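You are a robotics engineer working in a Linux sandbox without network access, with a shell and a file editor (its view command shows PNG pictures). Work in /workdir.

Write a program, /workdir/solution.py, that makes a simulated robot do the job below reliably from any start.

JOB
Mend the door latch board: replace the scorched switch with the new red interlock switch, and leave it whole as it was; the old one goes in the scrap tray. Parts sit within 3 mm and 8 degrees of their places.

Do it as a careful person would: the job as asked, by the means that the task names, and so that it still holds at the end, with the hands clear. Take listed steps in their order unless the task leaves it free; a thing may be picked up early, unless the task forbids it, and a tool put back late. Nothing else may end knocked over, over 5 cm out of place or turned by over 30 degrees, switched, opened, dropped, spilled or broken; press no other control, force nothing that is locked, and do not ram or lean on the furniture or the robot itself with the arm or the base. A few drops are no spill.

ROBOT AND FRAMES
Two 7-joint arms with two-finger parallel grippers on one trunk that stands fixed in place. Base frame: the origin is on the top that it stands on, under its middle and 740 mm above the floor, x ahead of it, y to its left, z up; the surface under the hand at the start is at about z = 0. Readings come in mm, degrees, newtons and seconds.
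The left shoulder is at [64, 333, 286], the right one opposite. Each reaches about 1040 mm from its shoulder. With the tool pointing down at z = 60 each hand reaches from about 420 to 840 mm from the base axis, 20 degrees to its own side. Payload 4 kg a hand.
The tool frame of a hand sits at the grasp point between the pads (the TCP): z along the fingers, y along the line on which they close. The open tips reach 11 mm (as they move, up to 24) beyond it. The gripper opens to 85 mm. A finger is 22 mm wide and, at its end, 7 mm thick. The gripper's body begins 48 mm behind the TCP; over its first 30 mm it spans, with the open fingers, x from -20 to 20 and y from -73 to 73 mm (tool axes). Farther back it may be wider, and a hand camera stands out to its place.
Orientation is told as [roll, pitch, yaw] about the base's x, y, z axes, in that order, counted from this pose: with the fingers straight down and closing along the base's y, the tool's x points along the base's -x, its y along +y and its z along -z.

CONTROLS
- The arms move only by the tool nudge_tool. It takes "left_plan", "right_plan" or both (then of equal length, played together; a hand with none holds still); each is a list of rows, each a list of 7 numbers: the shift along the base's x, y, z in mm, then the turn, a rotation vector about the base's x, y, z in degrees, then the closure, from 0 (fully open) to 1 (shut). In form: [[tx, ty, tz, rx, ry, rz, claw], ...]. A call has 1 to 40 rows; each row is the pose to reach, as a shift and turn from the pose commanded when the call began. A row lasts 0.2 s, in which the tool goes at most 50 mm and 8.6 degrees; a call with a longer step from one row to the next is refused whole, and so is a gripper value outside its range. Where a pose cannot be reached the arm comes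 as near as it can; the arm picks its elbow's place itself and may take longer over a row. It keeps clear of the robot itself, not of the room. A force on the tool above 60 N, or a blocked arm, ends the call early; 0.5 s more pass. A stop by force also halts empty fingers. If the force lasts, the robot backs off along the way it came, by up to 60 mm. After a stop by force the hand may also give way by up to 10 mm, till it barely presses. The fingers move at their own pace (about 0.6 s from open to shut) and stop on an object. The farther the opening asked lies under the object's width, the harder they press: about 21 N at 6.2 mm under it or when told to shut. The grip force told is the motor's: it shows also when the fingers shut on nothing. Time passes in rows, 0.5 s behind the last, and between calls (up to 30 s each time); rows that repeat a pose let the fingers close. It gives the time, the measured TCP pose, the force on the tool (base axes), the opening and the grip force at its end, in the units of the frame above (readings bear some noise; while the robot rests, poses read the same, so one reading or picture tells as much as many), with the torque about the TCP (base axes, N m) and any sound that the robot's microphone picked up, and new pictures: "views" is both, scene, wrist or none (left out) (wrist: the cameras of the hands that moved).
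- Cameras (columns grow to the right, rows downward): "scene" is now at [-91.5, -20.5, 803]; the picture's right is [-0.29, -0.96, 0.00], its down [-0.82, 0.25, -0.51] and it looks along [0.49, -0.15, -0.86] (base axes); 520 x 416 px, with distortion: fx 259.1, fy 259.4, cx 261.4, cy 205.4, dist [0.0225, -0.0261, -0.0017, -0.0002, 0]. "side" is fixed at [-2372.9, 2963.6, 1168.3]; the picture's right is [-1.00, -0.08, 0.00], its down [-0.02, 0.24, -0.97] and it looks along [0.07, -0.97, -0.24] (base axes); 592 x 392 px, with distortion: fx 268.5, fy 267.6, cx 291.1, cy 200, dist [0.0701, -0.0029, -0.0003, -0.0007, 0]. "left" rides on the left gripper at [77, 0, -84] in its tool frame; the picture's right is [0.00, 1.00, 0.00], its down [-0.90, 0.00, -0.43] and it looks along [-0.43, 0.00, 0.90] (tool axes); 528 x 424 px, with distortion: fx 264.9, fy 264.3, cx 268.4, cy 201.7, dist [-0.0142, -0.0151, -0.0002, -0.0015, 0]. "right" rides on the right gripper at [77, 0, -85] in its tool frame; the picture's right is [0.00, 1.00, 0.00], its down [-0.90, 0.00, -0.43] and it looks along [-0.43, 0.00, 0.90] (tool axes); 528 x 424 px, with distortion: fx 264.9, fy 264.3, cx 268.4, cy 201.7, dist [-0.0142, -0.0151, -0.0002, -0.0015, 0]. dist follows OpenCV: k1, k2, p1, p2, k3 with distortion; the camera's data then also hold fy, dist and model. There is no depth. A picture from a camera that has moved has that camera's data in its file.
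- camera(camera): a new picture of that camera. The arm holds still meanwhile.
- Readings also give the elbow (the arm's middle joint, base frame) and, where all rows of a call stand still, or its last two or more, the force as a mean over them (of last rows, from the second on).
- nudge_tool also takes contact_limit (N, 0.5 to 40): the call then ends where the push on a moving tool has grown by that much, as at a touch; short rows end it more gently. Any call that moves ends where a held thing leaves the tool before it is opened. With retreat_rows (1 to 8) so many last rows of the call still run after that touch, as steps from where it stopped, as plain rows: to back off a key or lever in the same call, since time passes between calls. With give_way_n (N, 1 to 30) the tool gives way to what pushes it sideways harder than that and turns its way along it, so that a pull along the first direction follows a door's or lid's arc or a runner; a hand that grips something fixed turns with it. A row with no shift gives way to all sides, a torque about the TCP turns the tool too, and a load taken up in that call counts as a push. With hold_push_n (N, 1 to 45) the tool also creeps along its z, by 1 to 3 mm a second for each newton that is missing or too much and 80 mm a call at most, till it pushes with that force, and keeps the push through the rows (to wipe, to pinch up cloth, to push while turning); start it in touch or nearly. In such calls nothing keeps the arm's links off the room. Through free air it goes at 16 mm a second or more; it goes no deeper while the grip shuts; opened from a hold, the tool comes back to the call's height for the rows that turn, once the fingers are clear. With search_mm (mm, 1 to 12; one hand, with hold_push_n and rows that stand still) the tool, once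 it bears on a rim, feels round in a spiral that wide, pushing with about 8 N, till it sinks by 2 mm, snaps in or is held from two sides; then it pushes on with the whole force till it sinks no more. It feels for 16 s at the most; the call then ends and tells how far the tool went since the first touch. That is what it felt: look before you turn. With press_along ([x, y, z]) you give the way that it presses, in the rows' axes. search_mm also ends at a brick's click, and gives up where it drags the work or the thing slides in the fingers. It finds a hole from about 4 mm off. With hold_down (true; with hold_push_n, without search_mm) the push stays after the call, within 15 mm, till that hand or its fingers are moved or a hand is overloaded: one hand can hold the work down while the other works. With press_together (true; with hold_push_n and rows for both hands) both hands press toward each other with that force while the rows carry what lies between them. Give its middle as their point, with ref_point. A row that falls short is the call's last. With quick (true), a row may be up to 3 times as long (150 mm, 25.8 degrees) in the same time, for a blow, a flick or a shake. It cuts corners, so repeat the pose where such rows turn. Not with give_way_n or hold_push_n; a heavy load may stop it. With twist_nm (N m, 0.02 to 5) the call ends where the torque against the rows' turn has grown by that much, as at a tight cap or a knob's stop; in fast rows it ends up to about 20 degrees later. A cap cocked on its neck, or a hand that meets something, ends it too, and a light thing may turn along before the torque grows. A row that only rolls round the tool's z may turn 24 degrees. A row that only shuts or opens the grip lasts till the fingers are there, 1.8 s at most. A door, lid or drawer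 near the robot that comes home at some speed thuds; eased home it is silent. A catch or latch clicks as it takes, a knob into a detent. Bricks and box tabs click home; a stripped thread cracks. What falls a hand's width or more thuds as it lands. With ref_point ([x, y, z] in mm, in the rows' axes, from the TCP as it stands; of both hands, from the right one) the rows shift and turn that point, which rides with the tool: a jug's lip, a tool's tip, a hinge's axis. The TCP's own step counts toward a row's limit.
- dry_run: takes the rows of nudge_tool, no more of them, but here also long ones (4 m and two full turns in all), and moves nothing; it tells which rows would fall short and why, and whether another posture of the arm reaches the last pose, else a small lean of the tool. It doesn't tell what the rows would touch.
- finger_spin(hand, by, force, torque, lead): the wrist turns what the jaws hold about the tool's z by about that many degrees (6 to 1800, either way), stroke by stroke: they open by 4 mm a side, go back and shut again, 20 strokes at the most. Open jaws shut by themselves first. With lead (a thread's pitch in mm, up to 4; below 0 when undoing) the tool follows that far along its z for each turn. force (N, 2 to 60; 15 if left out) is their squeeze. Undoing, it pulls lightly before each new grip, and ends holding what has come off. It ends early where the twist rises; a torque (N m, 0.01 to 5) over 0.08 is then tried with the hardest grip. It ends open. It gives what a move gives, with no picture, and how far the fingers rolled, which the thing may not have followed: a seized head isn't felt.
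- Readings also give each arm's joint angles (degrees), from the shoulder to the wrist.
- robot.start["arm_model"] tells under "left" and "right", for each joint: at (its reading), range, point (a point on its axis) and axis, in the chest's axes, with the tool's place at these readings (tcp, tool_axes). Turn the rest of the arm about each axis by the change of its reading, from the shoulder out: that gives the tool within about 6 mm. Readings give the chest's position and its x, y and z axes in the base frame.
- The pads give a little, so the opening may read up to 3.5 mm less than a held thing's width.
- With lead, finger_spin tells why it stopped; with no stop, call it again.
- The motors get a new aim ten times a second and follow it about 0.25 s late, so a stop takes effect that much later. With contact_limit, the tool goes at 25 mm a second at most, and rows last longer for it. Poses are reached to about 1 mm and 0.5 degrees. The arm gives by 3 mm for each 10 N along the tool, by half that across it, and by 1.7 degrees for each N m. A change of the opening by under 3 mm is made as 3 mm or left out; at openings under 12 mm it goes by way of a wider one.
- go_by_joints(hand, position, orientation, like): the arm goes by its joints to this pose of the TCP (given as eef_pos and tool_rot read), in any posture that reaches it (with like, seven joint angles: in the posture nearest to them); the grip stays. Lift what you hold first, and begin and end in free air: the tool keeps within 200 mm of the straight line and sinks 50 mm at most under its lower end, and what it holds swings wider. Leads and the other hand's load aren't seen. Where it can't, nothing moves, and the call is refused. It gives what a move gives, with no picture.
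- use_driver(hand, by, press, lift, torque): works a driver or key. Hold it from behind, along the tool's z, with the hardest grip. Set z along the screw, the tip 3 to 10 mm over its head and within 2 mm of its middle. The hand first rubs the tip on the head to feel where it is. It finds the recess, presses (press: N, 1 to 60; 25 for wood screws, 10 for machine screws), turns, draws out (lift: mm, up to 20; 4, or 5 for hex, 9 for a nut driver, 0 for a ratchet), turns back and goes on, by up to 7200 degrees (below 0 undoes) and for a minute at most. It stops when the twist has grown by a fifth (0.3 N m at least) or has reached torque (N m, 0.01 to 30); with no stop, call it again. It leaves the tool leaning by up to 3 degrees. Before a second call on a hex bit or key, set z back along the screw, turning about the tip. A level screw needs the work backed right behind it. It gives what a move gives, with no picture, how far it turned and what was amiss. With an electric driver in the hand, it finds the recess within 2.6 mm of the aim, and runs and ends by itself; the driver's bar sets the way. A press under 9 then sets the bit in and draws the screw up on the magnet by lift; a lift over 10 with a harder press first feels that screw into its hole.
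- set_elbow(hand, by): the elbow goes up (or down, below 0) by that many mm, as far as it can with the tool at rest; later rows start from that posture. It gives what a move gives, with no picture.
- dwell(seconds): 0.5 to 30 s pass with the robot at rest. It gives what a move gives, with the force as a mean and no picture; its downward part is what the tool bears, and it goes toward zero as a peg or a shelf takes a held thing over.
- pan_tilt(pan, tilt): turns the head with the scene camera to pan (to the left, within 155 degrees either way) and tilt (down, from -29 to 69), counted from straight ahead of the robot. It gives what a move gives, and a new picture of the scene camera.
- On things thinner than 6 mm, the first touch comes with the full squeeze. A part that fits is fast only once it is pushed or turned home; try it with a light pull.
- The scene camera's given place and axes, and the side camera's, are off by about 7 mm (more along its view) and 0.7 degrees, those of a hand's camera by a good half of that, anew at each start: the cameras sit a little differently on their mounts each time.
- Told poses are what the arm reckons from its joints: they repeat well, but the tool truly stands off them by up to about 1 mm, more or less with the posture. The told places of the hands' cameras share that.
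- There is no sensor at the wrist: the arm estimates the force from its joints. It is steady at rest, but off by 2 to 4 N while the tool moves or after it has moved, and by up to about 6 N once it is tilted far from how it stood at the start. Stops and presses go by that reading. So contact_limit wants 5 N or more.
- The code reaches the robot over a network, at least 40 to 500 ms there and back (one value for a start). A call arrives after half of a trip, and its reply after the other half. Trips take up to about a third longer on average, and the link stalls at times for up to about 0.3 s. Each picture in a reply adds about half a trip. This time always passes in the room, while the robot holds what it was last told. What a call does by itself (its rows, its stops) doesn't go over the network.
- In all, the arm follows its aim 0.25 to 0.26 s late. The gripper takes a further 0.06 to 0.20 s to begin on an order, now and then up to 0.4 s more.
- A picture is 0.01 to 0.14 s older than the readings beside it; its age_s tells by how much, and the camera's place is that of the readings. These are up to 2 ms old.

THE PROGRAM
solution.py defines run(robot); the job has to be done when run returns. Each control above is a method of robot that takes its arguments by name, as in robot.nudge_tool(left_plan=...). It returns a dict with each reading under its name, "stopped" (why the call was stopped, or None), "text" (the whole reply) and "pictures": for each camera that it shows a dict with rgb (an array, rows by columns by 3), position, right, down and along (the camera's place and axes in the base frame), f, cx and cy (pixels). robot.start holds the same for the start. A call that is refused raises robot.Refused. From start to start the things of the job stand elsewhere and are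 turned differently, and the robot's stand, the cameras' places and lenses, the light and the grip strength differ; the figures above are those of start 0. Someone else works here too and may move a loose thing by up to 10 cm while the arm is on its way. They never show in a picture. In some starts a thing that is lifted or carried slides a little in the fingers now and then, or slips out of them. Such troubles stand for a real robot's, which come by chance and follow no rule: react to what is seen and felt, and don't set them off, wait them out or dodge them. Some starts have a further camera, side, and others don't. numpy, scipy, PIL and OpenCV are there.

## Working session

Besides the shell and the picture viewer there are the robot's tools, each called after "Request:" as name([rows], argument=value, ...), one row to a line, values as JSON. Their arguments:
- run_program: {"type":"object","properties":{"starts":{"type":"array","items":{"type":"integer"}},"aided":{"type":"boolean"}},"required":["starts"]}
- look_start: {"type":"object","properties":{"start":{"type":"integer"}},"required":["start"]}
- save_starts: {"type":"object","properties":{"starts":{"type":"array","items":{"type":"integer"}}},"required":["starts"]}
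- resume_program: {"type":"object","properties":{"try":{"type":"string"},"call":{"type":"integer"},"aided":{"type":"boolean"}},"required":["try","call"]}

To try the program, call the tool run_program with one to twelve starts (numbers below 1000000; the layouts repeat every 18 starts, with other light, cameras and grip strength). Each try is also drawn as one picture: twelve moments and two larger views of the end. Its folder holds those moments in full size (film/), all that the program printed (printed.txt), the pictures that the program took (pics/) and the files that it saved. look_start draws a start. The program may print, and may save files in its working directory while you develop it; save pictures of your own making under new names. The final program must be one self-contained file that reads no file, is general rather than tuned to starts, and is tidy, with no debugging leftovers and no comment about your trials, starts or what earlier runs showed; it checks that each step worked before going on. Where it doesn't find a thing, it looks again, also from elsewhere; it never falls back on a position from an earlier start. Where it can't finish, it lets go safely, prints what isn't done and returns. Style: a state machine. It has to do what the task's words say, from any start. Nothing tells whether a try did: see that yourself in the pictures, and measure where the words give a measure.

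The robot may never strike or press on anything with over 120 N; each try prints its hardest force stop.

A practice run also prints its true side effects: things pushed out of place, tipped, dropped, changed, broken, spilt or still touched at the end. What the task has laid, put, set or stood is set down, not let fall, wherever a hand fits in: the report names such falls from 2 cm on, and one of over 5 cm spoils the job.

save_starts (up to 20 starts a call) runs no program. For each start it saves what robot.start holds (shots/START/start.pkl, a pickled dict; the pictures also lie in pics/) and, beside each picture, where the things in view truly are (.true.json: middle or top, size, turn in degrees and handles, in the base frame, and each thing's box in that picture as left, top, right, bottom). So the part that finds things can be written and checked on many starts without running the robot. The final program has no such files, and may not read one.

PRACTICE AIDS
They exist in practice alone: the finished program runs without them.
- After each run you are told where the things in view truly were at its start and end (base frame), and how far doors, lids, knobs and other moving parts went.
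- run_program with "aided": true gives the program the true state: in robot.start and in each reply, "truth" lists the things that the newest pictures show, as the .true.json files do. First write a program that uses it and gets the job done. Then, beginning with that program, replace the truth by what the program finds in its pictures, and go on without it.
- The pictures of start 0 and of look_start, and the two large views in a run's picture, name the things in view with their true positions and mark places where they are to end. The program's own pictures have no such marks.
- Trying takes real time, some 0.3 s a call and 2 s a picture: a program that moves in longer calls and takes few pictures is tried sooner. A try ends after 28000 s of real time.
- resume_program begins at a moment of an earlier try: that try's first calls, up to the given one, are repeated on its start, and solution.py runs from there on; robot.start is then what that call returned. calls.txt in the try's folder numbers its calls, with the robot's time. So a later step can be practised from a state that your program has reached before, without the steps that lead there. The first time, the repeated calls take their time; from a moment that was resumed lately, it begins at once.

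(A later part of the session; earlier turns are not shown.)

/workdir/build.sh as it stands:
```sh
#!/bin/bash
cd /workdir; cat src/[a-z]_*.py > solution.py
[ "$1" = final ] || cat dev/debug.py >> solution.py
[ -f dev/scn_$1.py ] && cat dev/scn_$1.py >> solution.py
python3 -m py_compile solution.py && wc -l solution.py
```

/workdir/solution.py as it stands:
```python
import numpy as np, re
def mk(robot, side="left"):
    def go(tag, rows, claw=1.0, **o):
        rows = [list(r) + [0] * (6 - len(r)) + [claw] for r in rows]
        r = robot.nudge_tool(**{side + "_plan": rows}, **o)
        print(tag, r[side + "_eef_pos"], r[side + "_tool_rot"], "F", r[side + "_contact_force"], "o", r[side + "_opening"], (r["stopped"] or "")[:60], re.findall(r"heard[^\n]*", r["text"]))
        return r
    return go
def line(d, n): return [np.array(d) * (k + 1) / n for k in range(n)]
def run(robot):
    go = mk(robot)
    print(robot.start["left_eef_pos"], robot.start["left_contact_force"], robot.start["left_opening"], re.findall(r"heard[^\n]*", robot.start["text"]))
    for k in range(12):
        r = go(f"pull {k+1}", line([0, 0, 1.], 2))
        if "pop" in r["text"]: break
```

```bash
cd /workdir && cat src/a_geometry.py src/b_seeing.py
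```

```text
"""Mends the microwave door latch board.

The two retainer caps and the keeper bar are taken off and laid aside, the scorched
switch goes into the scrap tray, the red switch goes onto its pins, and bar and caps
are put back. Everything is found with the hand cameras. One arm works at a time while
the other stands folded over its base. Lengths are in mm, angles in degrees.
"""
import contextlib
import copy
import itertools
from dataclasses import dataclass, replace
from enum import Enum, auto
from typing import Callable

import cv2
import numpy as np
from scipy.optimize import least_squares
from scipy.spatial.transform import Rotation


class Trouble(Exception):
    """A step did not work; the job looks at things afresh and goes on from there."""


class OutOfReach(Trouble):
    """An arm found no posture or no way for a pose; it has touched nothing."""


# --------------------------------------------------------------------------- geometry

UP = np.array([0.0, 0.0, 1.0])
FINGERS_DOWN = np.diag([-1.0, 1.0, -1.0])
FULL_OPENING = 85.3
TIP_REACH = 24.4            # nearly shut fingertips beyond the TCP
PAD_HALF_WIDTH = 11.0


def first(pair):
    return pair[0]


def wrap(angle):
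    return (angle + 180.0) % 360.0 - 180.0


def turn(vector):
    return Rotation.from_rotvec(vector, degrees=True).as_matrix()


def turn_vector(matrix):
    return Rotation.from_matrix(matrix).as_rotvec(degrees=True)


def heading(angle):
    return np.array([np.cos(np.radians(angle)), np.sin(np.radians(angle)), 0.0])


def bearing(vector):
    return np.degrees(np.arctan2(vector[1], vector[0]))


def flat_distance(a, b):
    return np.linalg.norm((np.asarray(a) - b)[..., :2], axis=-1)


def flat_grid(xs, ys, z):
    return np.array([(x, y, z) for x in xs for y in ys], float)


class Pose:
    """A place p and axes R. Yaw is about the vertical, tilt about the pose's own y."""

    def __init__(self, p=(0.0, 0.0, 0.0), R=None):
        self.p = np.array(p, float)
        self.R = np.eye(3) if R is None else R

    @classmethod
    def of_thing(cls, p, yaw=0.0, tilt=0.0):
        return cls(p, turn([0, 0, yaw]) @ turn([0, tilt, 0]))

    @classmethod
    def of_tool(cls, p, yaw, tilt=0.0):
        return cls(p, cls.of_thing(p, yaw, tilt).R @ FINGERS_DOWN)

    def __matmul__(self, other):
        return Pose(self.apply(other.p), self.R @ other.R)

    def apply(self, points):
        return np.asarray(points, float) @ self.R.T + self.p

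    def local(self, points):
        return (np.asarray(points, float) - self.p) @ self.R

    def inverse(self):
        return Pose(-self.p @ self.R, self.R.T)

    def shifted(self, shift):
        return Pose(self.p + shift, self.R)

    def turned(self, yaw):
        return Pose(self.p, turn(yaw * UP) @ self.R)

    def at_height(self, z):
        return Pose([self.p[0], self.p[1], z], self.R)

    def toward(self, other, share):
        rotation = turn(share * turn_vector(other.R @ self.R.T))
        return Pose(self.p + share * (other.p - self.p), rotation @ self.R)

    def apart(self, other):
        """The distance and the angle to another pose."""
        return np.linalg.norm(other.p - self.p), np.linalg.norm(turn_vector(other.R @ self.R.T))

    def is_near(self, other, distance, angle):
        return np.all(np.less(self.apart(other), (distance, angle)))

    @property
    def yaw(self):
        return bearing(self.R[:, 1]) - 90.0

    @property
    def tilt(self):
        return np.degrees(np.arctan(-self.R[2, 0] / self.R[2, 2]))


# ----------------------------------------------------------------------------- seeing

MAT_COLOUR = np.array([0.726, 1.0, 0.86], np.float32)      # the green mat in white light
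COLOURS = {     # bounds on log(red / green), log(blue / green) and log(brightness)
    "green": ((-0.7, -0.45, -9), (-0.15, 0.05, 9)),
    "white": ((-0.14, -0.25, 0.0), (0.16, 0.2, 9)),
    "dark": ((-0.14, -0.25, -9), (0.2, 0.35, -0.1)),
    "yellow": ((-0.05, -3.0, -9), (0.36, -0.5, 9)),
    "gold": ((-0.05, -3.0, -9), (0.45, -0.28, 9)),
    "orange": ((0.36, -3.0, -9), (3.0, -0.26, 9)),
    "red": ((0.25, -0.26, -9), (3.0, 0.4, 9)),
    "sooty": ((-0.03, -0.42, -9), (3.0, 0.3, 0.05)),
    "blue": ((-3.0, 0.25, -9), (0.0, 3.0, 9)),
}


class View:
    """One picture of a hand camera, balanced on the mat's colour."""

    def __init__(self, picture, tool, opening, mount):
        axes = np.array([picture["right"], picture["down"], picture["along"]]).T
        self.camera = Pose(picture["position"], Rotation.from_matrix(axes).as_matrix()) @ mount
        self.tool = tool
        self.focal = np.array([picture["f"], picture.get("fy", picture["f"])])
        self.centre = np.array([picture["cx"], picture["cy"]])
        self.distortion = picture.get("dist", np.zeros(5))
        self.clear = np.ones(picture["rgb"].shape[:2], np.float32)
        for finger in finger_corners(opening):
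            self.hide(tool.apply(finger))
        rgb = cv2.GaussianBlur(picture["rgb"].astype(np.float32), (0, 0), 0.7) + 4.0
        self.rgb = rgb / self.mat_colour(rgb) * MAT_COLOUR
        red, green, blue = np.log(self.rgb).transpose(2, 0, 1)
        self.tones = np.dstack([red - green, blue - green, green])

    def mat_colour(self, rgb):
        """The mat is the greenest wide thing in a picture."""
        pixels = rgb[::3, ::3][self.clear[::3, ::3] > 0]
        greenness = np.log(pixels[:, 1] / pixels[:, 0])
        mat = pixels[np.abs(greenness - np.percentile(greenness, 88) + 0.03) < 0.08]
        return np.median(mat, axis=0)

    def project(self, points, camera=None):
        local = (camera or self.camera).local(points)
        x, y = np.moveaxis(local[..., :2] / np.maximum(local[..., 2:], 10.0), -1, 0)
        k1, k2, p1, p2, k3 = self.distortion
        r2 = np.minimum(x * x + y * y, 2.0)
        gain = 1 + r2 * (k1 + r2 * (k2 + r2 * k3)) + 2 * (p1 * y + p2 * x) * (r2 < 2.0)
        distorted = np.stack([x * gain + p2 * r2, y * gain + p1 * r2], axis=-1)
        return distorted * self.focal + self.centre

    def hide(self, corners, margin=3):
        """Leaves out of account what the convex solid with these corners covers."""
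        hull = cv2.convexHull(np.clip(self.project(corners), -9999, 9999).astype(np.int32))
        cv2.fillConvexPoly(self.clear, hull, 0.0)
        cv2.polylines(self.clear, [hull], True, 0.0, 2 * margin)

    def without(self, solids):
        """This view with some more solids hidden."""
        view = copy.copy(self)
        view.clear = self.clear.copy()
        for corners in solids:
            view.hide(corners)
        return view

    def shows_hole(self, face, radius):
        """Above 0 if a face, which looks along its z, is uneven round its middle; 0 if unseen."""
        sight = face.local(self.camera.p)
        if sight[2] < 0.25 * np.linalg.norm(sight):
            return 0.0
        across = Pose.of_thing((0, 0, 0), bearing(sight))
        lines = radius * flat_grid((-0.25, 0, 0.25), np.linspace(-1, 1, 11), 0)
        pixels = self.project((face @ across).apply(lines))
        shades = np.log(sample(self.rgb[..., 0], pixels) + 0.01).reshape(3, -1)
        return min(shades.std(axis=1).mean(), 0.3) - 0.06

    def colour(self, name):
        low, high = COLOURS[name]
        return cv2.inRange(self.tones, low, high).astype(np.float32) / 255.0

    def votes(self, colour, pixels):
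        """At each pixel 1 for the colour, -1 for another and 0 where nothing is seen."""
        return sample((2.0 * self.colour(colour) - 1.0) * self.clear, pixels)

    def share(self, colour, points):
        """How much of what is seen at these points has the colour."""
        pixels = self.project(points)
        seen = sample(self.clear, pixels)
        return (sample(self.colour(colour), pixels) * seen).sum() / max(seen.sum(), 1.0)


def finger_corners(opening):
    """The corners of convex solids that hold the fingers and the palm, in the tool frame."""
    gap = opening / 2.0 + 1.0
    tip = TIP_REACH - 13.5 * (opening / FULL_OPENING) ** 2.5
    finger = [(11, gap, tip), (11, gap + 6, tip), (13, gap, tip - 65), (13, gap + 22, tip - 42)]
    link = [(15, gap + 8, tip - 45), (15, gap + 26, tip - 42), (20, 12, -70), (20, 66, -75)]
    solids = [[(x * front, y * side, z) for x, y, z in corners for front in (-1, 1)]
              for corners in (finger, link) for side in (-1, 1)]
    return np.array(solids, float)


def sample(image, pixels, interpolation=cv2.INTER_LINEAR):
    """The picture's values at these pixels; 0 outside it."""
    grid = np.clip(pixels, -9, 9999).astype(np.float32)
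    return cv2.remap(image, grid if grid.ndim == 3 else grid[None], None,
                     interpolation).reshape(grid.shape[:-1])


def grid_points(centre, radius, step, z):
    """A level square lattice; rows run along y, columns along x."""
    offsets = np.arange(-int(radius / step), int(radius / step) + 1) * step
    x, y = np.meshgrid(centre[0] + offsets, centre[1] + offsets)
    return np.dstack([x, y, np.full_like(x, z)])


def inside(points, rectangle):
    x_low, x_high, y_low, y_high = rectangle
    x, y = points[..., 0], points[..., 1]
    return (x >= x_low) & (x <= x_high) & (y >= y_low) & (y <= y_high)


@dataclass(frozen=True)
class Patch:
    """A level area of a thing or round it that has a colour, or with weight < 0 has not."""
    colour: str
    weight: float
    rectangle: tuple
    hole: tuple = (1, 0, 1, 0)

    def covers(self, points):
        return inside(points, self.rectangle) & ~inside(points, self.hole)


def spot(views, shape, centre, radius, floor=0.0, allowed=None):
    """The best match of a shape's colour pattern, seen from above: its score and its pose."""
    reach = max(np.hypot(*np.abs(patch.rectangle).reshape(2, 2).max(1)) for patch in shape.patches)
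    points = grid_points(centre, radius + reach, shape.grain, floor + shape.pattern_height)
    pixels = [view.project(points) for view in views]
    seen = np.maximum(sum(sample(view.clear, at) for view, at in zip(views, pixels)), 1.0)
    votes = {colour: sum(view.votes(colour, at) for view, at in zip(views, pixels)) / seen
             for colour in {patch.colour for patch in shape.patches}}
    barred = flat_distance(points, centre) > radius
    if allowed:
        barred |= ~allowed(points)
    best = (-np.inf, None)
    for yaw in shape.search_yaws:
        local = Pose.of_thing((0, 0, 0), yaw).local(grid_points((0, 0), reach, shape.grain, 0))
        score = 0.0
        for patch in shape.patches:
            kernel = patch.covers(local).astype(np.float32)
            score += cv2.filter2D(votes[patch.colour], -1, kernel * patch.weight / kernel.sum())
        score[barred] = -np.inf
        index = np.unravel_index(score.argmax(), score.shape)
        if score[index] > best[0]:
            best = (score[index], Pose.of_thing(points[index] - shape.pattern_height * UP, yaw))
    return best


class Outline:
    """Points along a shape's silhouette in a view, and the picture's edge next to each."""

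    def __init__(self, view, shape, pose, camera, reach):
        self.view = view
        corners = view.project(pose.apply(shape.corners), camera)
        hull = cv2.convexHull(corners.astype(np.float32), returnPoints=False).ravel()
        hull = np.r_[hull, hull[0]]
        sides = np.diff(corners[hull], axis=0)
        run = np.r_[0.0, np.cumsum(np.linalg.norm(sides, axis=1))]
        marks = np.linspace(0.0, run[-1], 201)[1:-1]
        points = np.array([np.interp(marks, run, column) for column in shape.corners[hull].T]).T
        normals = sides[np.searchsorted(run, marks) - 1] @ [[0, -1], [1, 0]]
        normals /= np.linalg.norm(normals, axis=1, keepdims=True)
        pixels = view.project(pose.apply(points), camera)
        seen = sample(view.clear, pixels) > 0.99

        across = np.arange(-reach - 1.0, reach + 1.01, 0.25)
        lines = pixels[:, None] + across[:, None] * normals[:, None]
        profiles = sample(shape.contrast(view), lines, cv2.INTER_CUBIC)
        unhidden = sample(view.clear, lines) > 0.99
        fall = (profiles[:, :-4] - profiles[:, 4:]) * unhidden[:, :-4] * unhidden[:, 4:]
        peak = np.clip(fall.argmax(axis=1), 2, fall.shape[1] - 3)
        before, top, after = (fall[np.arange(len(peak)), peak + k] for k in (-2, 0, 2))
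        bend = np.minimum(before - 2 * top + after, -1e-6)
        offset = across[peak + 2] + 0.25 * (before - after) / bend
        found = seen & (top > shape.least_edge) & (top >= np.maximum(before, after))

        self.seen = points[seen]
        self.points, self.normals = points[found], normals[found]
        self.edges = (pixels + offset[:, None] * normals)[found]

    def misses(self, pose, camera):
        """By how many pixels the silhouette lies outside the edges."""
        pixels = self.view.project(pose.apply(self.points), camera)
        return ((pixels - self.edges) * self.normals).sum(axis=1)


@dataclass
class Fit:
    pose: Pose
    mount: Pose         # the correction found for the camera's place
    support: float      # the share of the visible silhouette that lies on an edge


def softened(misses, scale):
    """Misses that hardly grow beyond `scale`, so that stray edges count for little."""
    return np.sign(misses) * scale * np.sqrt(np.log1p((misses / scale) ** 2))


def fit_outline(views, shape, pose, spread, axes=np.eye(3), mount_spread=(0,) * 6,
                reaches=(8, 4, 2, 2)):
    """Shifts and turns a shape, about `axes` and within `spread`, till it matches the views."""
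    scale = np.r_[spread, mount_spread, 0.4]
    free = np.flatnonzero(scale)

    def unpack(values):
        change = np.zeros(len(scale))
        change[free] = values * scale[free]
        moved = Pose(pose.p + axes @ change[:3], turn(axes @ change[3:6]) @ pose.R)
        return moved, Pose(change[6:9], turn(change[9:12])), change[12]

    def misses(values):
        moved, mount, swell = unpack(values)
        return np.hstack([line.misses(moved, line.view.camera @ mount) for line in lines]) + swell

    def residuals(values):
        return np.r_[softened(misses(values), 0.2 * reach), 0.3 * values[:-1], values[-1]]

    values = np.zeros(len(free))
    for reach in reaches:
        moved, mount, _ = unpack(values)
        lines = [Outline(view, shape, moved, view.camera @ mount, reach) for view in views]
        values = least_squares(residuals, values, max_nfev=25).x
    seen = np.vstack([line.seen for line in lines])
    met = np.vstack([line.points for line in lines])[np.abs(misses(values)) < 0.8]
    support = len(met) / max(len(seen), 40)
    if shape.ends_from:
        ends_met, ends_seen = (np.sum(np.abs(points[:, 0]) > shape.ends_from)
                               for points in (met, seen))
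        support = min(support, 0.25 + ends_met / max(ends_seen, 6))
    return Fit(*unpack(values)[:2], support)
```

```bash
cd /workdir && cat src/c_things.py src/e_room.py
```

```text
# ----------------------------------------------------------------------------- things

def block(length, width, bottom, top, radius=0.0):
    """The corners of an upright block with rounded upright edges."""
    angles = np.arange(7.5, 360.0, 15.0) if radius else np.arange(45.0, 360.0, 90.0)
    ring = np.array([np.sign(heading(angle)) * [length / 2 - radius, width / 2 - radius, 0]
                     + radius * heading(angle) for angle in angles])
    return np.vstack([ring + z * UP for z in {bottom, top}])


def lightness(view):
    return (view.rgb.mean(axis=2) / 2.0) ** 2


def redness(view):
    red, green = view.rgb[..., 0], view.rgb[..., 1]
    return 2.0 * (red - green) / (red + green + 0.2)


def yellowness(view):
    red, blue = view.rgb[..., 0], view.rgb[..., 2]
    return 2.0 * (red - blue) / (red + blue + 0.2)


def drabness(view):
    return redness(view) - 0.6 * view.tones[..., 2]


@dataclass(frozen=True, eq=False)
class Shape:
    """What a kind of thing looks like. Its frame lies in the middle of its underside."""
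    corners: np.ndarray         # of the solid whose silhouette is fitted
    contrast: Callable          # a picture in which the thing is lighter than what is round it
    least_edge: float
    patches: tuple              # its colour pattern from above
    pattern_height: float
    grain: float                # the step in which the pattern is sought
    search_yaws: range
    end_marks: list = ()        # colours and points that tell one end from the other
    least_score: float = 0.45   # of its colour pattern
    ends_from: float = None     # a slender thing matches only if its ends, beyond this x, do


PLATE_TOP, TRAY_FLOOR = 19.0, 4.0
BOARD = Shape(
    block(163.0, 76.2, PLATE_TOP, PLATE_TOP), lightness, 0.025,
    (Patch("white", 0.45, (-79, 79, -36, 36), (-79, 79, -18, 18)),
     Patch("dark", 0.25, (-90, 90, -48, 48), (-83, 83, -40, 40)),
     Patch("green", 0.3, (-122, 122, -82, 82), (-106, 106, -68, 68))),
    PLATE_TOP, 3.0, range(0, 180, 5),
    [("blue", flat_grid(range(34, 47, 2), range(-8, 19, 2), 29.0))])
TRAY = Shape(
    block(120.0, 90.0, 24.0, 24.0, 12.0), yellowness, 0.08,
    (Patch("yellow", 0.6, (-55, 55, -40, 40)),
     Patch("yellow", -0.4, (-80, 80, -65, 65), (-66, 66, -51, 51))),
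    14.0, 3.0, range(0, 180, 5))
LEAFLET = Shape(
    np.array([(x, y, z) for x in (-210, 210) for y, z in ((0, 0), (134, 265), (200, 0))], float),
    lightness, 0.05,
    (Patch("white", 0.25, (-205, 205, 4, 24)),
     Patch("green", -0.25, (-205, 205, 4, 24)),
     Patch("green", 0.3, (-210, 210, -20, -4)),
     Patch("green", 0.2, (-245, 245, -4, 20), (-218, 218, -4, 20))),
    0.0, 5.0, range(0, 360, 3))
SWITCH = Shape(
    block(16.0, 28.0, 0.0, 10.3, 1.5), redness, 0.08,
    (Patch("red", 0.6, (-7, 7, -13, 13)),
     Patch("red", -0.4, (-17, 17, -23, 23), (-11, 11, -17, 17))),
    7.0, 1.5, range(0, 180, 10),
    [("gold", flat_grid(np.arange(-5, 5.1, 0.5), range(17, 22), 5.0))])
SCORCHED = replace(
    SWITCH, contrast=drabness, end_marks=(), least_score=0.55,
    patches=(Patch("sooty", 0.38, (-7, 7, -13, 13)), Patch("red", 0.22, (-7, 7, -13, 13)),
             Patch("sooty", -0.4, (-17, 17, -23, 23), (-11, 11, -17, 17))))
BAR = Shape(
    block(158.0, 16.0, 0.0, 10.0, 4.0), drabness, 0.06,
    (Patch("dark", 0.5, (-76, 76, -6, 6)),
     Patch("dark", -0.3, (-76, 76, -22, 22), (-76, 76, -13, 13)),
     Patch("dark", -0.2, (-96, 96, -8, 8), (-84, 84, -8, 8))),
    7.0, 2.0, range(0, 180, 3), ends_from=77.0)
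CAP = Shape(
    block(18.0, 18.0, 0.0, 15.0, 9.0), redness, 0.08,
    (Patch("orange", 0.6, (-7, 7, -7, 7)),
     Patch("orange", -0.4, (-21, 21, -21, 21), (-15, 15, -15, 15))),
    8.0, 1.5, range(1))

SEAT_LINE = 4.5     # posts and switches stand this far off the white plate's middle
BOARD_BOXES = [     # x, y, length, width, top
    (0, SEAT_LINE, 180, 100, 16),           # base
    (0, 0, 163, 76, PLATE_TOP),             # plate
    (0, -13, 96, 3, 24),                    # rib
    *[(side * x, *rest) for side in (-1, 1) for x, *rest in (
        (39, SEAT_LINE, 20, 28, 29.3),      # neighbouring switch
        (39, 22.5, 14, 8, 26.8),            # its terminals
        (44, -27, 32, 9, 29),               # ramp
        (68, SEAT_LINE, 16, 16, 29.3),      # collar
        (68, SEAT_LINE, 6, 6, 48))]]        # post
BOARD_RIMS = [      # the base's dark edges, which look like the bar
    block(180.0, width, 0.0, 16.0) + [0, y, 0] for y, width in ((47.0, 15.0), (-42.5, 6.0))]
TRAY_BOXES = [(0, 0, 120, 90, TRAY_FLOOR), (-58, 0, 4, 90, 24), (58, 0, 4, 90, 24),
              (0, -43, 120, 4, 24), (0, 43, 120, 4, 24)]


class Place(Enum):
    BOARD = auto()      # on its pins or posts
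    HAND = auto()
    LOOSE = auto()
    TRAY = auto()


class Thing:
    """Something on the table, and where it was last seen."""

    def __init__(self, name, shape, boxes):
        self.name, self.shape = name, shape
        boxes = np.array(boxes, float)      # the room it takes up; the first spans the others
        self.middles = boxes[:, [0, 1, 4]] * [1.0, 1.0, 0.5]
        self.halves = boxes[:, 2:] / 2.0
        self.pose = None
        self.lost = True

    def lose(self):
        self.lost = True

    def gap(self, points):
        outside = np.abs(self.pose.local(points)[..., None, :] - self.middles) - self.halves
        return np.linalg.norm(np.maximum(outside, 0.0), axis=-1).min(axis=-1)

    def is_under(self, point):
        return self.gap(point * [1.0, 1.0, 0.0]) < 0.01

    def solid(self):
        length, width, height = 2.0 * self.halves.max(axis=0)
        return self.pose.apply(block(length, width, 0.0, height) + self.middles[0] * [1, 1, 0])


@dataclass(frozen=True, eq=False)
class Hold:
    """A way to take a part and put it down again."""
    taking: Pose        # the tool's pose in the part's frame
    putting: Pose       # the tool's pose in the level frame on which the part is put
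    width: float

    def moved(self, change):
        return Hold(self.taking @ change, self.putting @ change, self.width)

    @property
    def keeps_level(self):
        return self.taking.is_near(self.putting, 0.1, 0.1)


FINGER_PLAY = 10.0          # the fingers come down this much wider than a part
TILTS = (0, 12, -12, 24, -24)
SLIDES = (0.0, 6.0, -6.0)   # how far off its middle a pad may meet a part
PUSH_STROKE = 33.0
TURNING_TILT = 56.0         # a part that is let go at this tilt settles on its next side
QUARTER_TURNS = (np.eye(3), turn([90, 0, 0]), turn([0, 90, 0]))


def tips_at(point, yaw, tilt):
    return Pose.of_tool(point, yaw, tilt) @ Pose([0.0, 0.0, -TIP_REACH])


def finger_sweep(opening, width):
    """The room that fingers need to come down and close to a width, as points in the tool frame."""
    return np.array([(x, side * y, TIP_REACH - back) for back in (0, 12, 25, 40) for side in (-1, 1)
                     for x in np.linspace(-PAD_HALF_WIDTH, PAD_HALF_WIDTH, 5)
                     for y in np.linspace(width / 2 + 1.0, opening / 2 + 7 + 0.35 * back, 4)])


class Part(Thing):
    """Something that is taken from the board or put on it."""
    pin_length = None       # how far its pins or posts rise over the seat
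    grips = ()              # cost, point, closing axis and width, in its own frame
    tip_gap = 1.8           # between the fingertips and what it rests on
    turns = (0,)            # the turns that leave it the same
    rests = QUARTER_TURNS[:2]       # the sides on which it can lie
    turning_tilts = (-24,)          # at which it is taken to be turned over, the best first
    holes = ()              # the faces round them, and their radius: they tell which side is up

    def __init__(self, name, shape, boxes, place, seat):
        super().__init__(name, shape, boxes)
        self.place = place
        self.lost = place is not Place.BOARD
        self.doubtful = False       # it may lie any way up
        self.fumbles = 0            # how often the fingers have missed it as it lies
        self.seat = Pose(seat)      # in the board's frame
        self.middle = shape.corners.mean(axis=0)

    def lose(self):
        self.place, self.lost, self.doubtful = Place.LOOSE, True, True

    @property
    def centre(self):
        return self.pose.apply(self.middle)

    @property
    def corners(self):
        return self.pose.apply(self.shape.corners)

    @property
    def upright(self):
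        return self.pose.R[2, 2] > 0.9999

    def posed(self, centre, axes):
        return Pose(centre - axes @ self.middle, axes)

    def distance_from(self, pose):
        """How far the part's outside is from where it would be in that pose."""
        others = pose.apply(self.shape.corners)
        return np.linalg.norm(self.corners[:, None] - others, axis=2).min(axis=1).max()

    def turns_to_upright(self, axes):
        """The quarter turns that a hand needs to bring the part upright from these axes."""
        if axes[2, 2] > 0.7:
            return 0
        return 1 if max(axes[2] @ heading(90 + yaw) for yaw in self.turns) > 0.7 else 2

    def upmost_axis(self):
        axis = self.pose.R[:, np.abs(self.pose.R[2]).argmax()]
        return axis * np.sign(axis[2])

    def footing(self, yaw, lean):
        """The frame under the side that faces down once a hand at `yaw` has leaned on by `lean`."""
        if self.upright and not lean:
            return self.pose
        pitch = np.degrees(np.arctan2(self.upmost_axis() @ heading(yaw), self.upmost_axis()[2]))
        frame = Pose.of_thing(self.centre, yaw, pitch - lean)
        return frame @ Pose(frame.local(self.corners)[:, 2].min() * UP)

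    def holds(self, gap, turn_over=False):
        """The holds for which `gap` shows room, each with a cost."""
        holds = []
        tilts = self.turning_tilts if turn_over else TILTS
        tip_gap = self.tip_gap if self.upright else Part.tip_gap
        for (cost, point, axis, width), sign, tilt in itertools.product(self.grips, (1, -1), tilts):
            closing = sign * self.pose.R @ axis
            if abs(closing[2]) > 0.72:
                continue
            yaw, point = bearing(closing) - 90.0, self.pose.apply(self.middle + point)
            footing = self.footing(yaw, (TURNING_TILT - tilt) * turn_over)
            turns_left = self.turns_to_upright(footing.R.T @ self.pose.R)
            if turn_over and turns_left >= self.turns_to_upright(self.pose.R):
                continue
            half = self.footing(yaw, 0.0).local(self.centre)[2]
            droop = PAD_HALF_WIDTH * abs(np.sin(np.radians(tilt)))
            deepest = max(tip_gap + droop - half, half - 14.0)
            cost += 1.5 * ((tilt - tilts[0]) / 12.0) ** 2 + 6.0 * abs(closing[2])
            sweep = finger_sweep(width + FINGER_PLAY, width)
            for slide, z in itertools.product(SLIDES, np.arange(deepest, droop + 1.5, 1.0)):
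                tool = tips_at(point + slide * heading(yaw) + z * UP, yaw, tilt)
                if gap(tool.apply(sweep)).min() > 1.2:
                    hold = Hold(self.pose.inverse() @ tool, footing.inverse() @ tool, width)
                    holds.append((cost + z - deepest + abs(slide), hold))
                    break
        return holds

    def turning_holds(self, gap):
        return self.holds(gap, turn_over=True)

    def pushes(self, gap):
        """The strokes with which shut fingers can push the part into the open, each with a cost."""
        pushes, sweep = [], finger_sweep(0.0, 0.0)
        around = self.centre + flat_grid(range(-18, 19, 3), range(-18, 19, 3), 0.0)
        heights = (-1.0, self.corners[:, 2].max() - self.centre[2] - 3.0)
        for angle in range(0, 360, 15):
            way = Pose.of_thing(self.centre, angle)
            shifts = np.linspace(0.0, PUSH_STROKE, 4)[:, None, None] * heading(angle)
            crowding = np.mean(gap(around + shifts) < 1.0)
            behind = way.local(self.solid())[:, 0].min() - PAD_HALF_WIDTH - 3.0
            yaws = (angle, angle + 180)
            for slide, z, yaw, tilt in itertools.product(SLIDES, heights, yaws, TILTS):
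                tool = tips_at(way.apply([behind, slide, z]), yaw, tilt)
                if gap(tool.apply(sweep) + shifts[:3]).min() > 1.2:
                    start, end = (self.pose.inverse() @ tool.shifted(shifts[k, 0]) for k in (0, -1))
                    cost = 25.0 * crowding + abs(slide) / 6.0 + abs(tilt) / 12.0 + z / 3.0
                    pushes.append((cost, Hold(start, end, 0.0)))
        return pushes


class Switch(Part):
    pin_length = 7.0
    grips = ((0, (0, 5, 0), (1, 0, 0), 16.0),       # clear of the plunger
             (0, (0, 0, 0), (0, 0, 1), 10.3))
    rests = QUARTER_TURNS
    holes = [(Pose.of_thing((5.1 * end, 11.1 * end, z), tilt=tilt), 2.4)
             for end in (-1, 1) for z, tilt in ((0.0, 180.0), (10.3, 0.0))]

    def __init__(self, name, shape, place):
        boxes = [(0, 4, 20, 36, 7.8), (0, 0, 20, 28, 10.3)]     # with and without the terminals
        super().__init__(name, shape, boxes, place, (0, SEAT_LINE, PLATE_TOP))


class Bar(Part):
    pin_length = 18.7
    grips = [(abs(x) / 3.0, (x, 0, 0), axis, width) for x in (0, 25, -25, 50, -50)
             for axis, width in (((0, 1, 0), 16.0), ((0, 0, 1), 10.0))]
    turns = (0, 180)

    def __init__(self):
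        boxes = [(0, 0, 158, 16, 10)]
        super().__init__("keeper bar", BAR, boxes, Place.BOARD, (0, SEAT_LINE, 29.3))


class Cap(Part):
    pin_length = 8.0
    grips = [(3, (0, 0, 0), (0, 0, 1), 15.0)] + [      # held across its corners it rolls a little
        (2 * (angle % 90 == 0), (0, 0, 0), heading(angle), 18.0) for angle in range(0, 180, 30)]
    tip_gap = 3.0
    turns = range(0, 360, 30)
    turning_tilts = (-18, -24, -10, 0)
    holes = [(Pose.of_thing((0, 0, 0), tilt=180.0), 5.5)]

    def __init__(self, x):
        boxes = [(0, 0, 18, 18, 15)]
        super().__init__("retainer cap", CAP, boxes, Place.BOARD, (x, SEAT_LINE, 40.0))
        self.fast = True        # pushed home on its post


# ------------------------------------------------------------------------------- room

MATCHED = 0.5           # the least support of an outline
WELL_MATCHED = 0.7      # the same, for one on which a camera is calibrated
STILL_THERE = 0.38      # the same, for an outline that lies just where it was expected
SCRAPPED = 0.4          # the least score of the scorched switch's pattern within the tray
SEARCH_RADIUS = 140.0   # how far from its last place a thing is sought at first
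MAT_STEP, MAT_RADIUS = 5.0, 800.0
FINGER_ROOM = 38.0      # free mat kept round a part that is laid down
HAND_ROOM = 170.0       # wished for between it and anything tall, in case it gets moved


class Room:
    """What is known of the table and the things on it."""

    def __init__(self, feet):
        self.feet = feet        # where the mast and the arms stand
        self.leaflet = Thing("leaflet", LEAFLET, [(0, 100, 420, 200, 265)])
        self.board = Thing("latch board", BOARD, BOARD_BOXES)
        self.tray = Thing("scrap tray", TRAY, TRAY_BOXES)
        self.caps = [Cap(-68.0), Cap(68.0)]
        self.bar = Bar()
        self.old = Switch("scorched switch", SCORCHED, Place.BOARD)
        self.new = Switch("red interlock switch", SWITCH, Place.LOOSE)
        self.kept = [*self.caps, self.bar, self.new]
        self.parts = [*self.kept, self.old]
        self.mat_points = grid_points((0.0, 0.0), MAT_RADIUS, MAT_STEP, 0.0)
        self.mat = np.zeros(self.mat_points.shape[:2], bool)        # where bare mat was seen

    def lost(self):
        return [thing for thing in (self.leaflet, self.board, self.tray, *self.parts) if thing.lost]

    def doubtful(self):
        return [part for part in self.parts if part.doubtful]

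    def astray(self):
        """The loose parts that cannot be fitted from the way they lie."""
        return [part for part in self.kept if part.place is Place.LOOSE
                and not (part.upright and part.pose.p[2] <= TRAY_FLOOR)]

    def low_things(self, but=None):
        parts = [part for part in self.parts if part.place is not Place.HAND and part is not but]
        return [thing for thing in (self.board, self.tray, *parts) if thing.pose is not None]

    def gap(self, points, but=None):
        """How far each point is from the table and the low things on it."""
        gaps = [thing.gap(points) for thing in self.low_things(but)]
        return np.min([points[..., 2], *gaps], axis=0)

    def tall_gap(self, points):
        """How far each point on the table is from the leaflet, the mast and the arms' bases."""
        gaps = [flat_distance(points, foot) - COLUMN_RADIUS for foot in self.feet]
        return np.min([self.leaflet.gap(points), *gaps], axis=0)

    def leaflet_gap(self, balls):
        """How far these balls keep from the leaflet's slopes."""
        if self.leaflet.pose is None:
            return np.inf
        x, y, z = self.leaflet.pose.local(balls[:, :3]).T
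        foot, ridge, back = LEAFLET.corners[:3, 1:]
        front_gap = (z * ridge[0] - y * ridge[1]) / np.linalg.norm(ridge - foot)
        back_gap = (z * (back - ridge)[0] + (y - back[0]) * ridge[1]) / np.linalg.norm(ridge - back)
        across = np.maximum.reduce([front_gap, back_gap, z - ridge[1], np.zeros_like(z)])
        along = np.maximum(np.abs(x) - self.leaflet.halves[0, 0], 0.0)
        return (np.hypot(across, along) - balls[:, 3]).min() - 6.0

    # the mat

    def map_mat(self, views):
        for view in views:
            self.mat |= view.votes("green", view.project(self.mat_points)) > 0.9

    def on_map(self, values, points):
        return sample(values.astype(np.float32), (points[..., :2] + MAT_RADIUS) / MAT_STEP)

    def on_table(self, points):
        seen = np.argwhere(self.mat)[:, ::-1].astype(np.int32)
        table = cv2.fillConvexPoly(np.zeros(self.mat.shape, np.uint8), cv2.convexHull(seen), 1)
        return self.on_map(table, points) > 0.5

    def free_room(self, points):
        """How far the bare mat reaches round each point."""
        room = cv2.distanceTransform(self.mat.astype(np.uint8), cv2.DIST_L2, 5) * MAT_STEP
        return np.min([self.on_map(room, points)]
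                      + [thing.gap(points) for thing in self.low_things()], axis=0)

    def use_up(self, point):
        """A place for laying a part down is tried only once."""
        self.mat &= flat_distance(self.mat_points, point) > 20.0

    def free_spots(self, part, near):
        """Poses in which a part can be laid on the mat, each with a cost."""
        centres = grid_points(near, 360.0, 20.0, 0.0).reshape(-1, 3)
        radius = min(part.halves.max(), 20.0)
        spots = []
        for yaw in range(0, 360, 30):
            axis = np.linspace(-1, 1, 5)[:, None] * heading(yaw) * (part.halves.max() - radius)
            room = self.free_room(centres[:, None] + axis).min(axis=1) - radius
            free = centres[room > FINGER_ROOM]
            cramp = np.maximum(HAND_ROOM - self.tall_gap(free[:, None] + axis / 2.0).min(axis=1), 0)
            costs = flat_distance(free, near) / 150.0 + cramp / 60.0
            axes = turn(yaw * UP)
            spots += [(cost, Pose(centre, axes)) for cost, centre in zip(costs, free)]
        return spots

    # finding things

    def look_alikes(self, thing):
        return [other for other in self.low_things(thing)
                if type(other) is type(thing) and other is not thing and not other.lost]

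    def apart_from_others(self, view, thing):
        """The view without the leaflet's drawings and whatever looks like this thing."""
        solids = [self.leaflet.pose.apply(LEAFLET.corners)]
        solids += [other.solid() for other in self.look_alikes(thing)]
        if thing.pose is None and not self.board.lost:
            solids.append(self.board.solid())
        if thing is self.bar:
            solids += [self.board.pose.apply(rim) for rim in BOARD_RIMS]
        return view.without(solids)

    def search(self, thing, views, centre, radius, floor=0.0):
        """Looks for a thing's colour pattern, and notes its rough pose if it is there."""
        if thing is self.leaflet:
            matches = [spot(views, LEAFLET, centre, radius)]
        elif self.leaflet.lost:
            return
        else:
            matches = [spot([self.apart_from_others(view, thing)], thing.shape, centre, radius,
                            floor, self.on_table) for view in views]
        score, pose = max(matches, key=first)
        if score > thing.shape.least_score:
            self.note(thing, pose, views)

    def note(self, thing, pose, views):
        """Takes an upright pose over, the right way round as far as the views tell."""
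        if thing.pose and thing is not self.leaflet and abs(wrap(pose.yaw - thing.pose.yaw)) > 90:
            pose = pose.turned(180.0)
        for colour, points in thing.shape.end_marks:
            this, other = (max(view.share(colour, way.apply(points)) for view in views)
                           for way in (pose, pose.turned(180.0)))
            if other > this + 0.08:
                pose = pose.turned(180.0)
        thing.pose, thing.lost = pose, False
        for part in self.parts:
            if thing is self.board and part.place is Place.BOARD:
                part.pose = pose @ part.seat

    def measure(self, thing, view):
        """Measures a thing that ought to be in view; it may have been moved a little way."""
        upright = thing not in self.parts or thing.upright
        spread = (5, 5, 0, 0, 0, 0 if thing.shape is CAP and upright else 4)
        fit = fit_outline([view], thing.shape, thing.pose, spread)
        found = fit.support > (STILL_THERE if fit.pose.is_near(thing.pose, 1.5, 1.5) else MATCHED)
        if not found and upright:
            self.search(thing, [view], thing.pose.p, SEARCH_RADIUS, thing.pose.p[2])
            fit = fit_outline([view], thing.shape, thing.pose, spread)
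            found = fit.support > MATCHED
        if not found:
            thing.lose()
            raise Trouble(f"the {thing.name} is not where it was")
        if upright:
            self.note(thing, fit.pose, [view])
        else:
            thing.pose = fit.pose

    def examine(self, part, views):
        """Finds from several close views how a part lies, any way up and at any height."""
        apart = [self.apart_from_others(view, part) for view in views]
        matches = [spot(apart, part.shape, part.centre, 60.0, floor) for floor in (0, 12, 24, 36)]
        rough = max(matches, key=first)[1]
        centre = rough.p + part.shape.pattern_height * UP
        yaws = rough.yaw + np.array((0,) if part is self.bar else (0, 45, 90, 135))
        guesses = [part.posed(centre, turn(yaw * UP) @ rest) for rest in part.rests for yaw in yaws]
        fits = [fit_outline(views, part.shape, guess, (6, 6, 8, 8, 8, 20), reaches=(12, 7, 4, 2, 2))
                for guess in guesses]
        fit = max(fits, key=lambda fit: fit.support)
        centre = fit.pose.apply(part.middle)
        if fit.support < 0.4 or any(other.gap(centre) < 0.01 for other in self.look_alikes(part)):
            part.lose()
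            raise Trouble(f"the {part.name} cannot be made out")
        part.pose, part.doubtful = self.right_side_up(part, fit.pose, views), False
        self.settle(part)

    def right_side_up(self, part, pose, views):
        """Of the four poses with this silhouette, the one whose marks are seen."""
        def likelihood(way):
            seen = [view.shows_hole(way @ face, radius) for view in views
                    for face, radius in part.holes]
            seen += [view.share(colour, way.apply(points)) for view in views
                     for colour, points in part.shape.end_marks]
            return sum(seen) + 0.05 * way.R[2, 2] + 0.01 * np.trace(way.R.T @ part.pose.R)

        half_turns = [np.eye(3), *turn(180.0 * np.eye(3))]
        return max((part.posed(pose.apply(part.middle), pose.R @ half) for half in half_turns),
                   key=likelihood)

    def settle(self, part):
        """Tells from a part's pose whether it is on its seat, in the tray or flat on a floor."""
        seat = self.board.pose @ part.seat
        if part.distance_from(seat) < 3.0 and part.turns_to_upright(part.pose.R) == 0:
            part.pose, part.place = seat, Place.BOARD
            return
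        in_tray = self.tray.is_under(part.centre) and part.centre[2] < 20.0
        part.place = Place.TRAY if in_tray and part is self.old else Place.LOOSE
        levelling = Rotation.align_vectors([UP], [part.upmost_axis()])[0].as_matrix()
        level = part.posed(part.centre, levelling @ part.pose.R)
        lowest = level.apply(part.shape.corners)[:, 2].min()
        level = level.shifted((TRAY_FLOOR * in_tray - lowest) * UP)
        if part.distance_from(level) < 3.5:
            part.pose = level
```

```bash
cd /workdir && ./build.sh && cat dev/debug.py && cat dev/sum.py
```

```text
1931 solution.py


# ======================= development instrumentation (not part of the final file)
import pickle as _pk, time as _tm, re as _re
np.set_printoptions(precision=2, suppress=True, linewidth=220)
_LOG = open("log.txt", "w")
_N = [0]
def _log(*a):
    print(*a, file=_LOG, flush=True)
def _ps(p):
    return None if p is None else f"{p.p.round(2)} y{wrap(p.yaw):.1f} t{p.tilt:.1f}"
def _wrap(cls, name, before=None, after=None):
    f = getattr(cls, name)
    def g(s, *a, **k):
        if before: before(s, *a, **k)
        r = f(s, *a, **k)
        if after: after(s, r, *a, **k)
        return r
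    setattr(cls, name, g)
def _look(self):
    reply = self.robot.camera(camera=self.side); picture = reply["pictures"][self.side]
    _N[0] += 1
    _TRUTH[0] = reply.get("truth")
    J = _JOB[0]
    _pk.dump(dict(pic=picture, tool=(self.pose.p, self.pose.R), opening=self.opening, mount=(self.mount.p, self.mount.R),
                  hold=(self.load.name, self.hold.taking.inverse().p, self.hold.taking.inverse().R) if self.load else None, truth=reply.get("truth"),
                  things={t.name + str(i): (t.pose.p, t.pose.R) for i, t in enumerate([J.room.leaflet, J.room.board, J.room.tray, *J.room.parts]) if t.pose}), open(f"v{_N[0]:03d}.pkl", "wb"))
    _log(f"  look v{_N[0]:03d} {self.side} {_ps(self.pose)}")
    return View(picture, self.pose, self.opening, self.mount)
Arm.look = _look
_JOB = [None]
_wrap(Job, "run", before=lambda s: _JOB.__setitem__(0, s))
for _n in "prepare search examine set_right press_cap remove_cap remove_bar scrap_old fit_switch fit_bar fit_cap inspect recover give_up withdraw".split():
    _wrap(Job, _n, before=lambda s, _n=_n: _log(f"== {_n} t={s.arm.reading['time']} cpu={_tm.process_time():.0f}"))
_QUIET = [False]; _TRUTH = [None]
def _ex_after(s, r, part, views):
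    _QUIET[0] = False
    t = [x for x in _TRUTH[0] or [] if x["name"] == part.name]
    t = min(t, key=lambda x: np.linalg.norm(part.centre - x["centre"])) if t else None
    _log(f"    EXAM v{_N[0]:03d} {part.name} c={part.centre.round(1)} up={part.pose.R[2]} {part.place.name} sup={_BEST[0]:.2f} " + (f"truth c={t['centre']} tilt={t['tilt']} err={np.linalg.norm(part.centre - t['centre']):.1f}" if t else ""))
def _ex_before(s, part, views):
    _QUIET[0] = True; _BEST[0] = 0
    _pk.dump(dict(name=part.name, index=s.parts.index(part), n=_N[0], count=len(views), places=[p.place.name for p in s.parts], truth=_TRUTH[0]), open(f"ex{_N[0]:03d}.pkl", "wb"))
_BEST = [0]
_wrap(Room, "examine", _ex_before, _ex_after)
_fo = fit_outline
def fit_outline(views, shape, pose, spread, *a, **k):
    f = _fo(views, shape, pose, spread, *a, **k)
    _BEST[0] = max(_BEST[0], f.support)
    name = [n for n in "BOARD TRAY SWITCH SCORCHED BAR CAP".split() if globals()[n] is shape]
    if _QUIET[0]: return f
    _log(f"    fit {name[0]} {_ps(f.pose)} d={(f.pose.p - pose.p).round(2)} dy={wrap(f.pose.yaw - pose.yaw):.2f} sup={f.support:.2f}" + (f" mount {f.mount.p} {turn_vector(f.mount.R)}" if len(views) > 1 else ""))
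    return f
_sp = spot
def spot(views, shape, *a, **k):
    r = _sp(views, shape, *a, **k)
    if not _QUIET[0]: _log(f"    spot {[n for n in 'LEAFLET BOARD TRAY SWITCH SCORCHED BAR CAP'.split() if globals()[n] is shape]} {r[0]:.2f} {_ps(r[1])}")
    return r
_ti = Trouble.__init__
Trouble.__init__ = lambda s, m: (_log("!! " + m + (f" (best {_BEST[0]:.2f} v{_N[0]:03d})" if _QUIET[0] else "")), _QUIET.__setitem__(0, False), _ti(s, m))[2]
class _Robot:
    def __init__(s, r): s.r, s.start, s.Refused, s.n = r, r.start, r.Refused, 0
    def __getattr__(s, name):
        def call(**k):
            s.n += 1
            try: r = getattr(s.r, name)(**k)
            except s.Refused as e:
                _log(f"  #{s.n} {name} REFUSED {e}"); raise
            if name != "camera":
                side = k.get("hand") or ("left" if "left_plan" in k else "right")
                o = {a: b for a, b in k.items() if a in ("contact_limit", "search_mm", "hold_push_n")}
                heard = _re.findall(r"heard[^\n]*", r["text"])
                rows = k.get(side + "_plan", [[0] * 7])
                _log(f"  #{s.n} {name[:5]} {side[0]} n={len(rows)} d={np.round(rows[-1][:3], 1)} {o or ''} -> {np.array(r[side + '_eef_pos'])} {np.array(r[side + '_tool_rot'])} F={np.array(r[side + '_contact_force'])} o={r[side + '_opening']} el={r[side + '_elbow'][2]:.0f} {r['stopped'] or ''} {heard or ''}")
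            return r
        return call
_run = run
def run(robot):
    _run(_Robot(robot))

import sys,glob,re
for d in sorted(glob.glob(f'runs/{sys.argv[1]}_start*'),key=lambda x:int(x.split('start')[1])):
    L=open(d+'/log.txt').read().split('\n'); st=''; out=[]
    for i,l in enumerate(L):
        if l.startswith('=='): st=l.split()[1]; 
        if l.startswith('!!') or 'REFUSED' in l: out.append(f'{st}@{i}:{l[3:90]}')
    n=lambda k:sum(k in l for l in L)
    print(d[5:],'snap',n('snap'),'joints',n('go_by'),'looks',n(' look '),'|',' ; '.join(out[:8]),f'(+{len(out)-8})' if len(out)>8 else '')
```

Request:
run_program(starts=[79,80,87], aided=true)

```text
start 79: the program ran to its end; ended at 359 s after 193 calls; force stops 0; side effects: none; picture: runs/055_start79/film.png
truly, at the start (base frame, mm): latch board middle [365.0, -272.0, 24.0], turned -56.0 degrees; grey monitor switch middle [347.0, -237.0, 24.0], turned -56.0 degrees; red interlock switch middle [180.0, -230.0, 5.0], turned -8.0 degrees; blue sensing switch middle [392.0, -303.0, 24.0], turned -56.0 degrees; keeper bar middle [365.0, -272.0, 34.0], turned -56.0 degrees; retainer cap middle [327.0, -216.0, 47.0], turned -56.0 degrees; retainer cap middle [404.0, -328.0, 47.0], turned -56.0 degrees; scorched switch middle [369.0, -270.0, 24.0], turned -56.0 degrees; scrap top [511.0, -387.0, 4.0], turned -45.0 degrees; leaflet middle [481.0, -50.0, 133.0], turned -57.0 degrees; scrap tray middle [511.0, -387.0, 12.0], turned -45.0 degrees
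truly, at the end (base frame, mm): latch board middle [365.0, -272.0, 24.0], turned -56.0 degrees; grey monitor switch middle [347.0, -237.0, 24.0], turned -56.0 degrees; red interlock switch middle [369.0, -270.0, 24.0], turned -56.0 degrees; blue sensing switch middle [392.0, -303.0, 24.0], turned -56.0 degrees; keeper bar middle [365.0, -272.0, 34.0], turned -55.0 degrees; retainer cap middle [327.0, -215.0, 47.0], turned -56.0 degrees; retainer cap middle [404.0, -328.0, 47.0], turned -56.0 degrees; scorched switch middle [512.0, -386.0, 9.0], turned -45.0 degrees; scrap top [511.0, -387.0, 4.0], turned -45.0 degrees; leaflet middle [481.0, -50.0, 133.0], turned -57.0 degrees; scrap tray middle [511.0, -387.0, 12.0], turned -45.0 degrees
The latch board is mended.

start 80: the program ran to its end; ended at 301 s after 172 calls; force stops 0; side effects: none; picture: runs/055_start80/film.png
truly, at the start (base frame, mm): latch board middle [230.0, -22.0, 24.0], turned -76.0 degrees; grey monitor switch middle [225.0, 16.0, 24.0], turned -76.0 degrees; red interlock switch middle [256.0, 206.0, 5.0], turned 81.0 degrees; blue sensing switch middle [243.0, -62.0, 24.0], turned -76.0 degrees; keeper bar middle [230.0, -22.0, 34.0], turned -76.0 degrees; retainer cap middle [246.0, -89.0, 47.0], turned -76.0 degrees; scorched switch middle [234.0, -23.0, 24.0], turned -76.0 degrees; scrap top [287.0, -235.0, 4.0], turned -90.0 degrees; leaflet middle [523.0, 63.0, 133.0], turned -86.0 degrees; scrap tray middle [287.0, -235.0, 12.0], turned -90.0 degrees
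truly, at the end (base frame, mm): latch board middle [230.0, -22.0, 24.0], turned -76.0 degrees; grey monitor switch middle [225.0, 16.0, 24.0], turned -76.0 degrees; red interlock switch middle [234.0, -23.0, 24.0], turned -76.0 degrees; blue sensing switch middle [243.0, -62.0, 24.0], turned -76.0 degrees; keeper bar middle [230.0, -23.0, 34.0], turned -76.0 degrees; retainer cap middle [214.0, 44.0, 47.0], turned -78.0 degrees; retainer cap middle [246.0, -89.0, 47.0], turned -76.0 degrees; scorched switch middle [289.0, -236.0, 9.0], turned -90.0 degrees; scrap top [287.0, -235.0, 4.0], turned -90.0 degrees; scrap tray middle [287.0, -235.0, 12.0], turned -90.0 degrees; leaflet middle [523.0, 63.0, 133.0], turned -86.0 degrees
The latch board is mended.

start 87: the program ran to its end; ended at 372 s after 189 calls; force stops 0; side effects: none; picture: runs/055_start87/film.png
truly, at the start (base frame, mm): latch board middle [227.0, -3.0, 24.0], turned -83.0 degrees; leaflet middle [486.0, -3.0, 133.0], turned -89.0 degrees; scrap tray middle [237.0, -185.0, 12.0], turned -90.0 degrees
truly, at the end (base frame, mm): latch board middle [227.0, -3.0, 24.0], turned -84.0 degrees; grey monitor switch middle [227.0, 36.0, 24.0], turned -83.0 degrees; red interlock switch middle [232.0, -3.0, 24.0], turned -84.0 degrees; blue sensing switch middle [236.0, -43.0, 24.0], turned -84.0 degrees; keeper bar middle [228.0, -3.0, 34.0], turned -83.0 degrees; retainer cap middle [220.0, 65.0, 47.0], turned -84.0 degrees; retainer cap middle [235.0, -70.0, 47.0], turned -84.0 degrees; scorched switch middle [245.0, -186.0, 9.0], turned -90.0 degrees; scrap top [237.0, -185.0, 4.0], turned -90.0 degrees; scrap tray middle [237.0, -185.0, 12.0], turned -90.0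 degrees; leaflet middle [486.0, -3.0, 133.0], turned -89.0 degrees
The latch board is mended.
```

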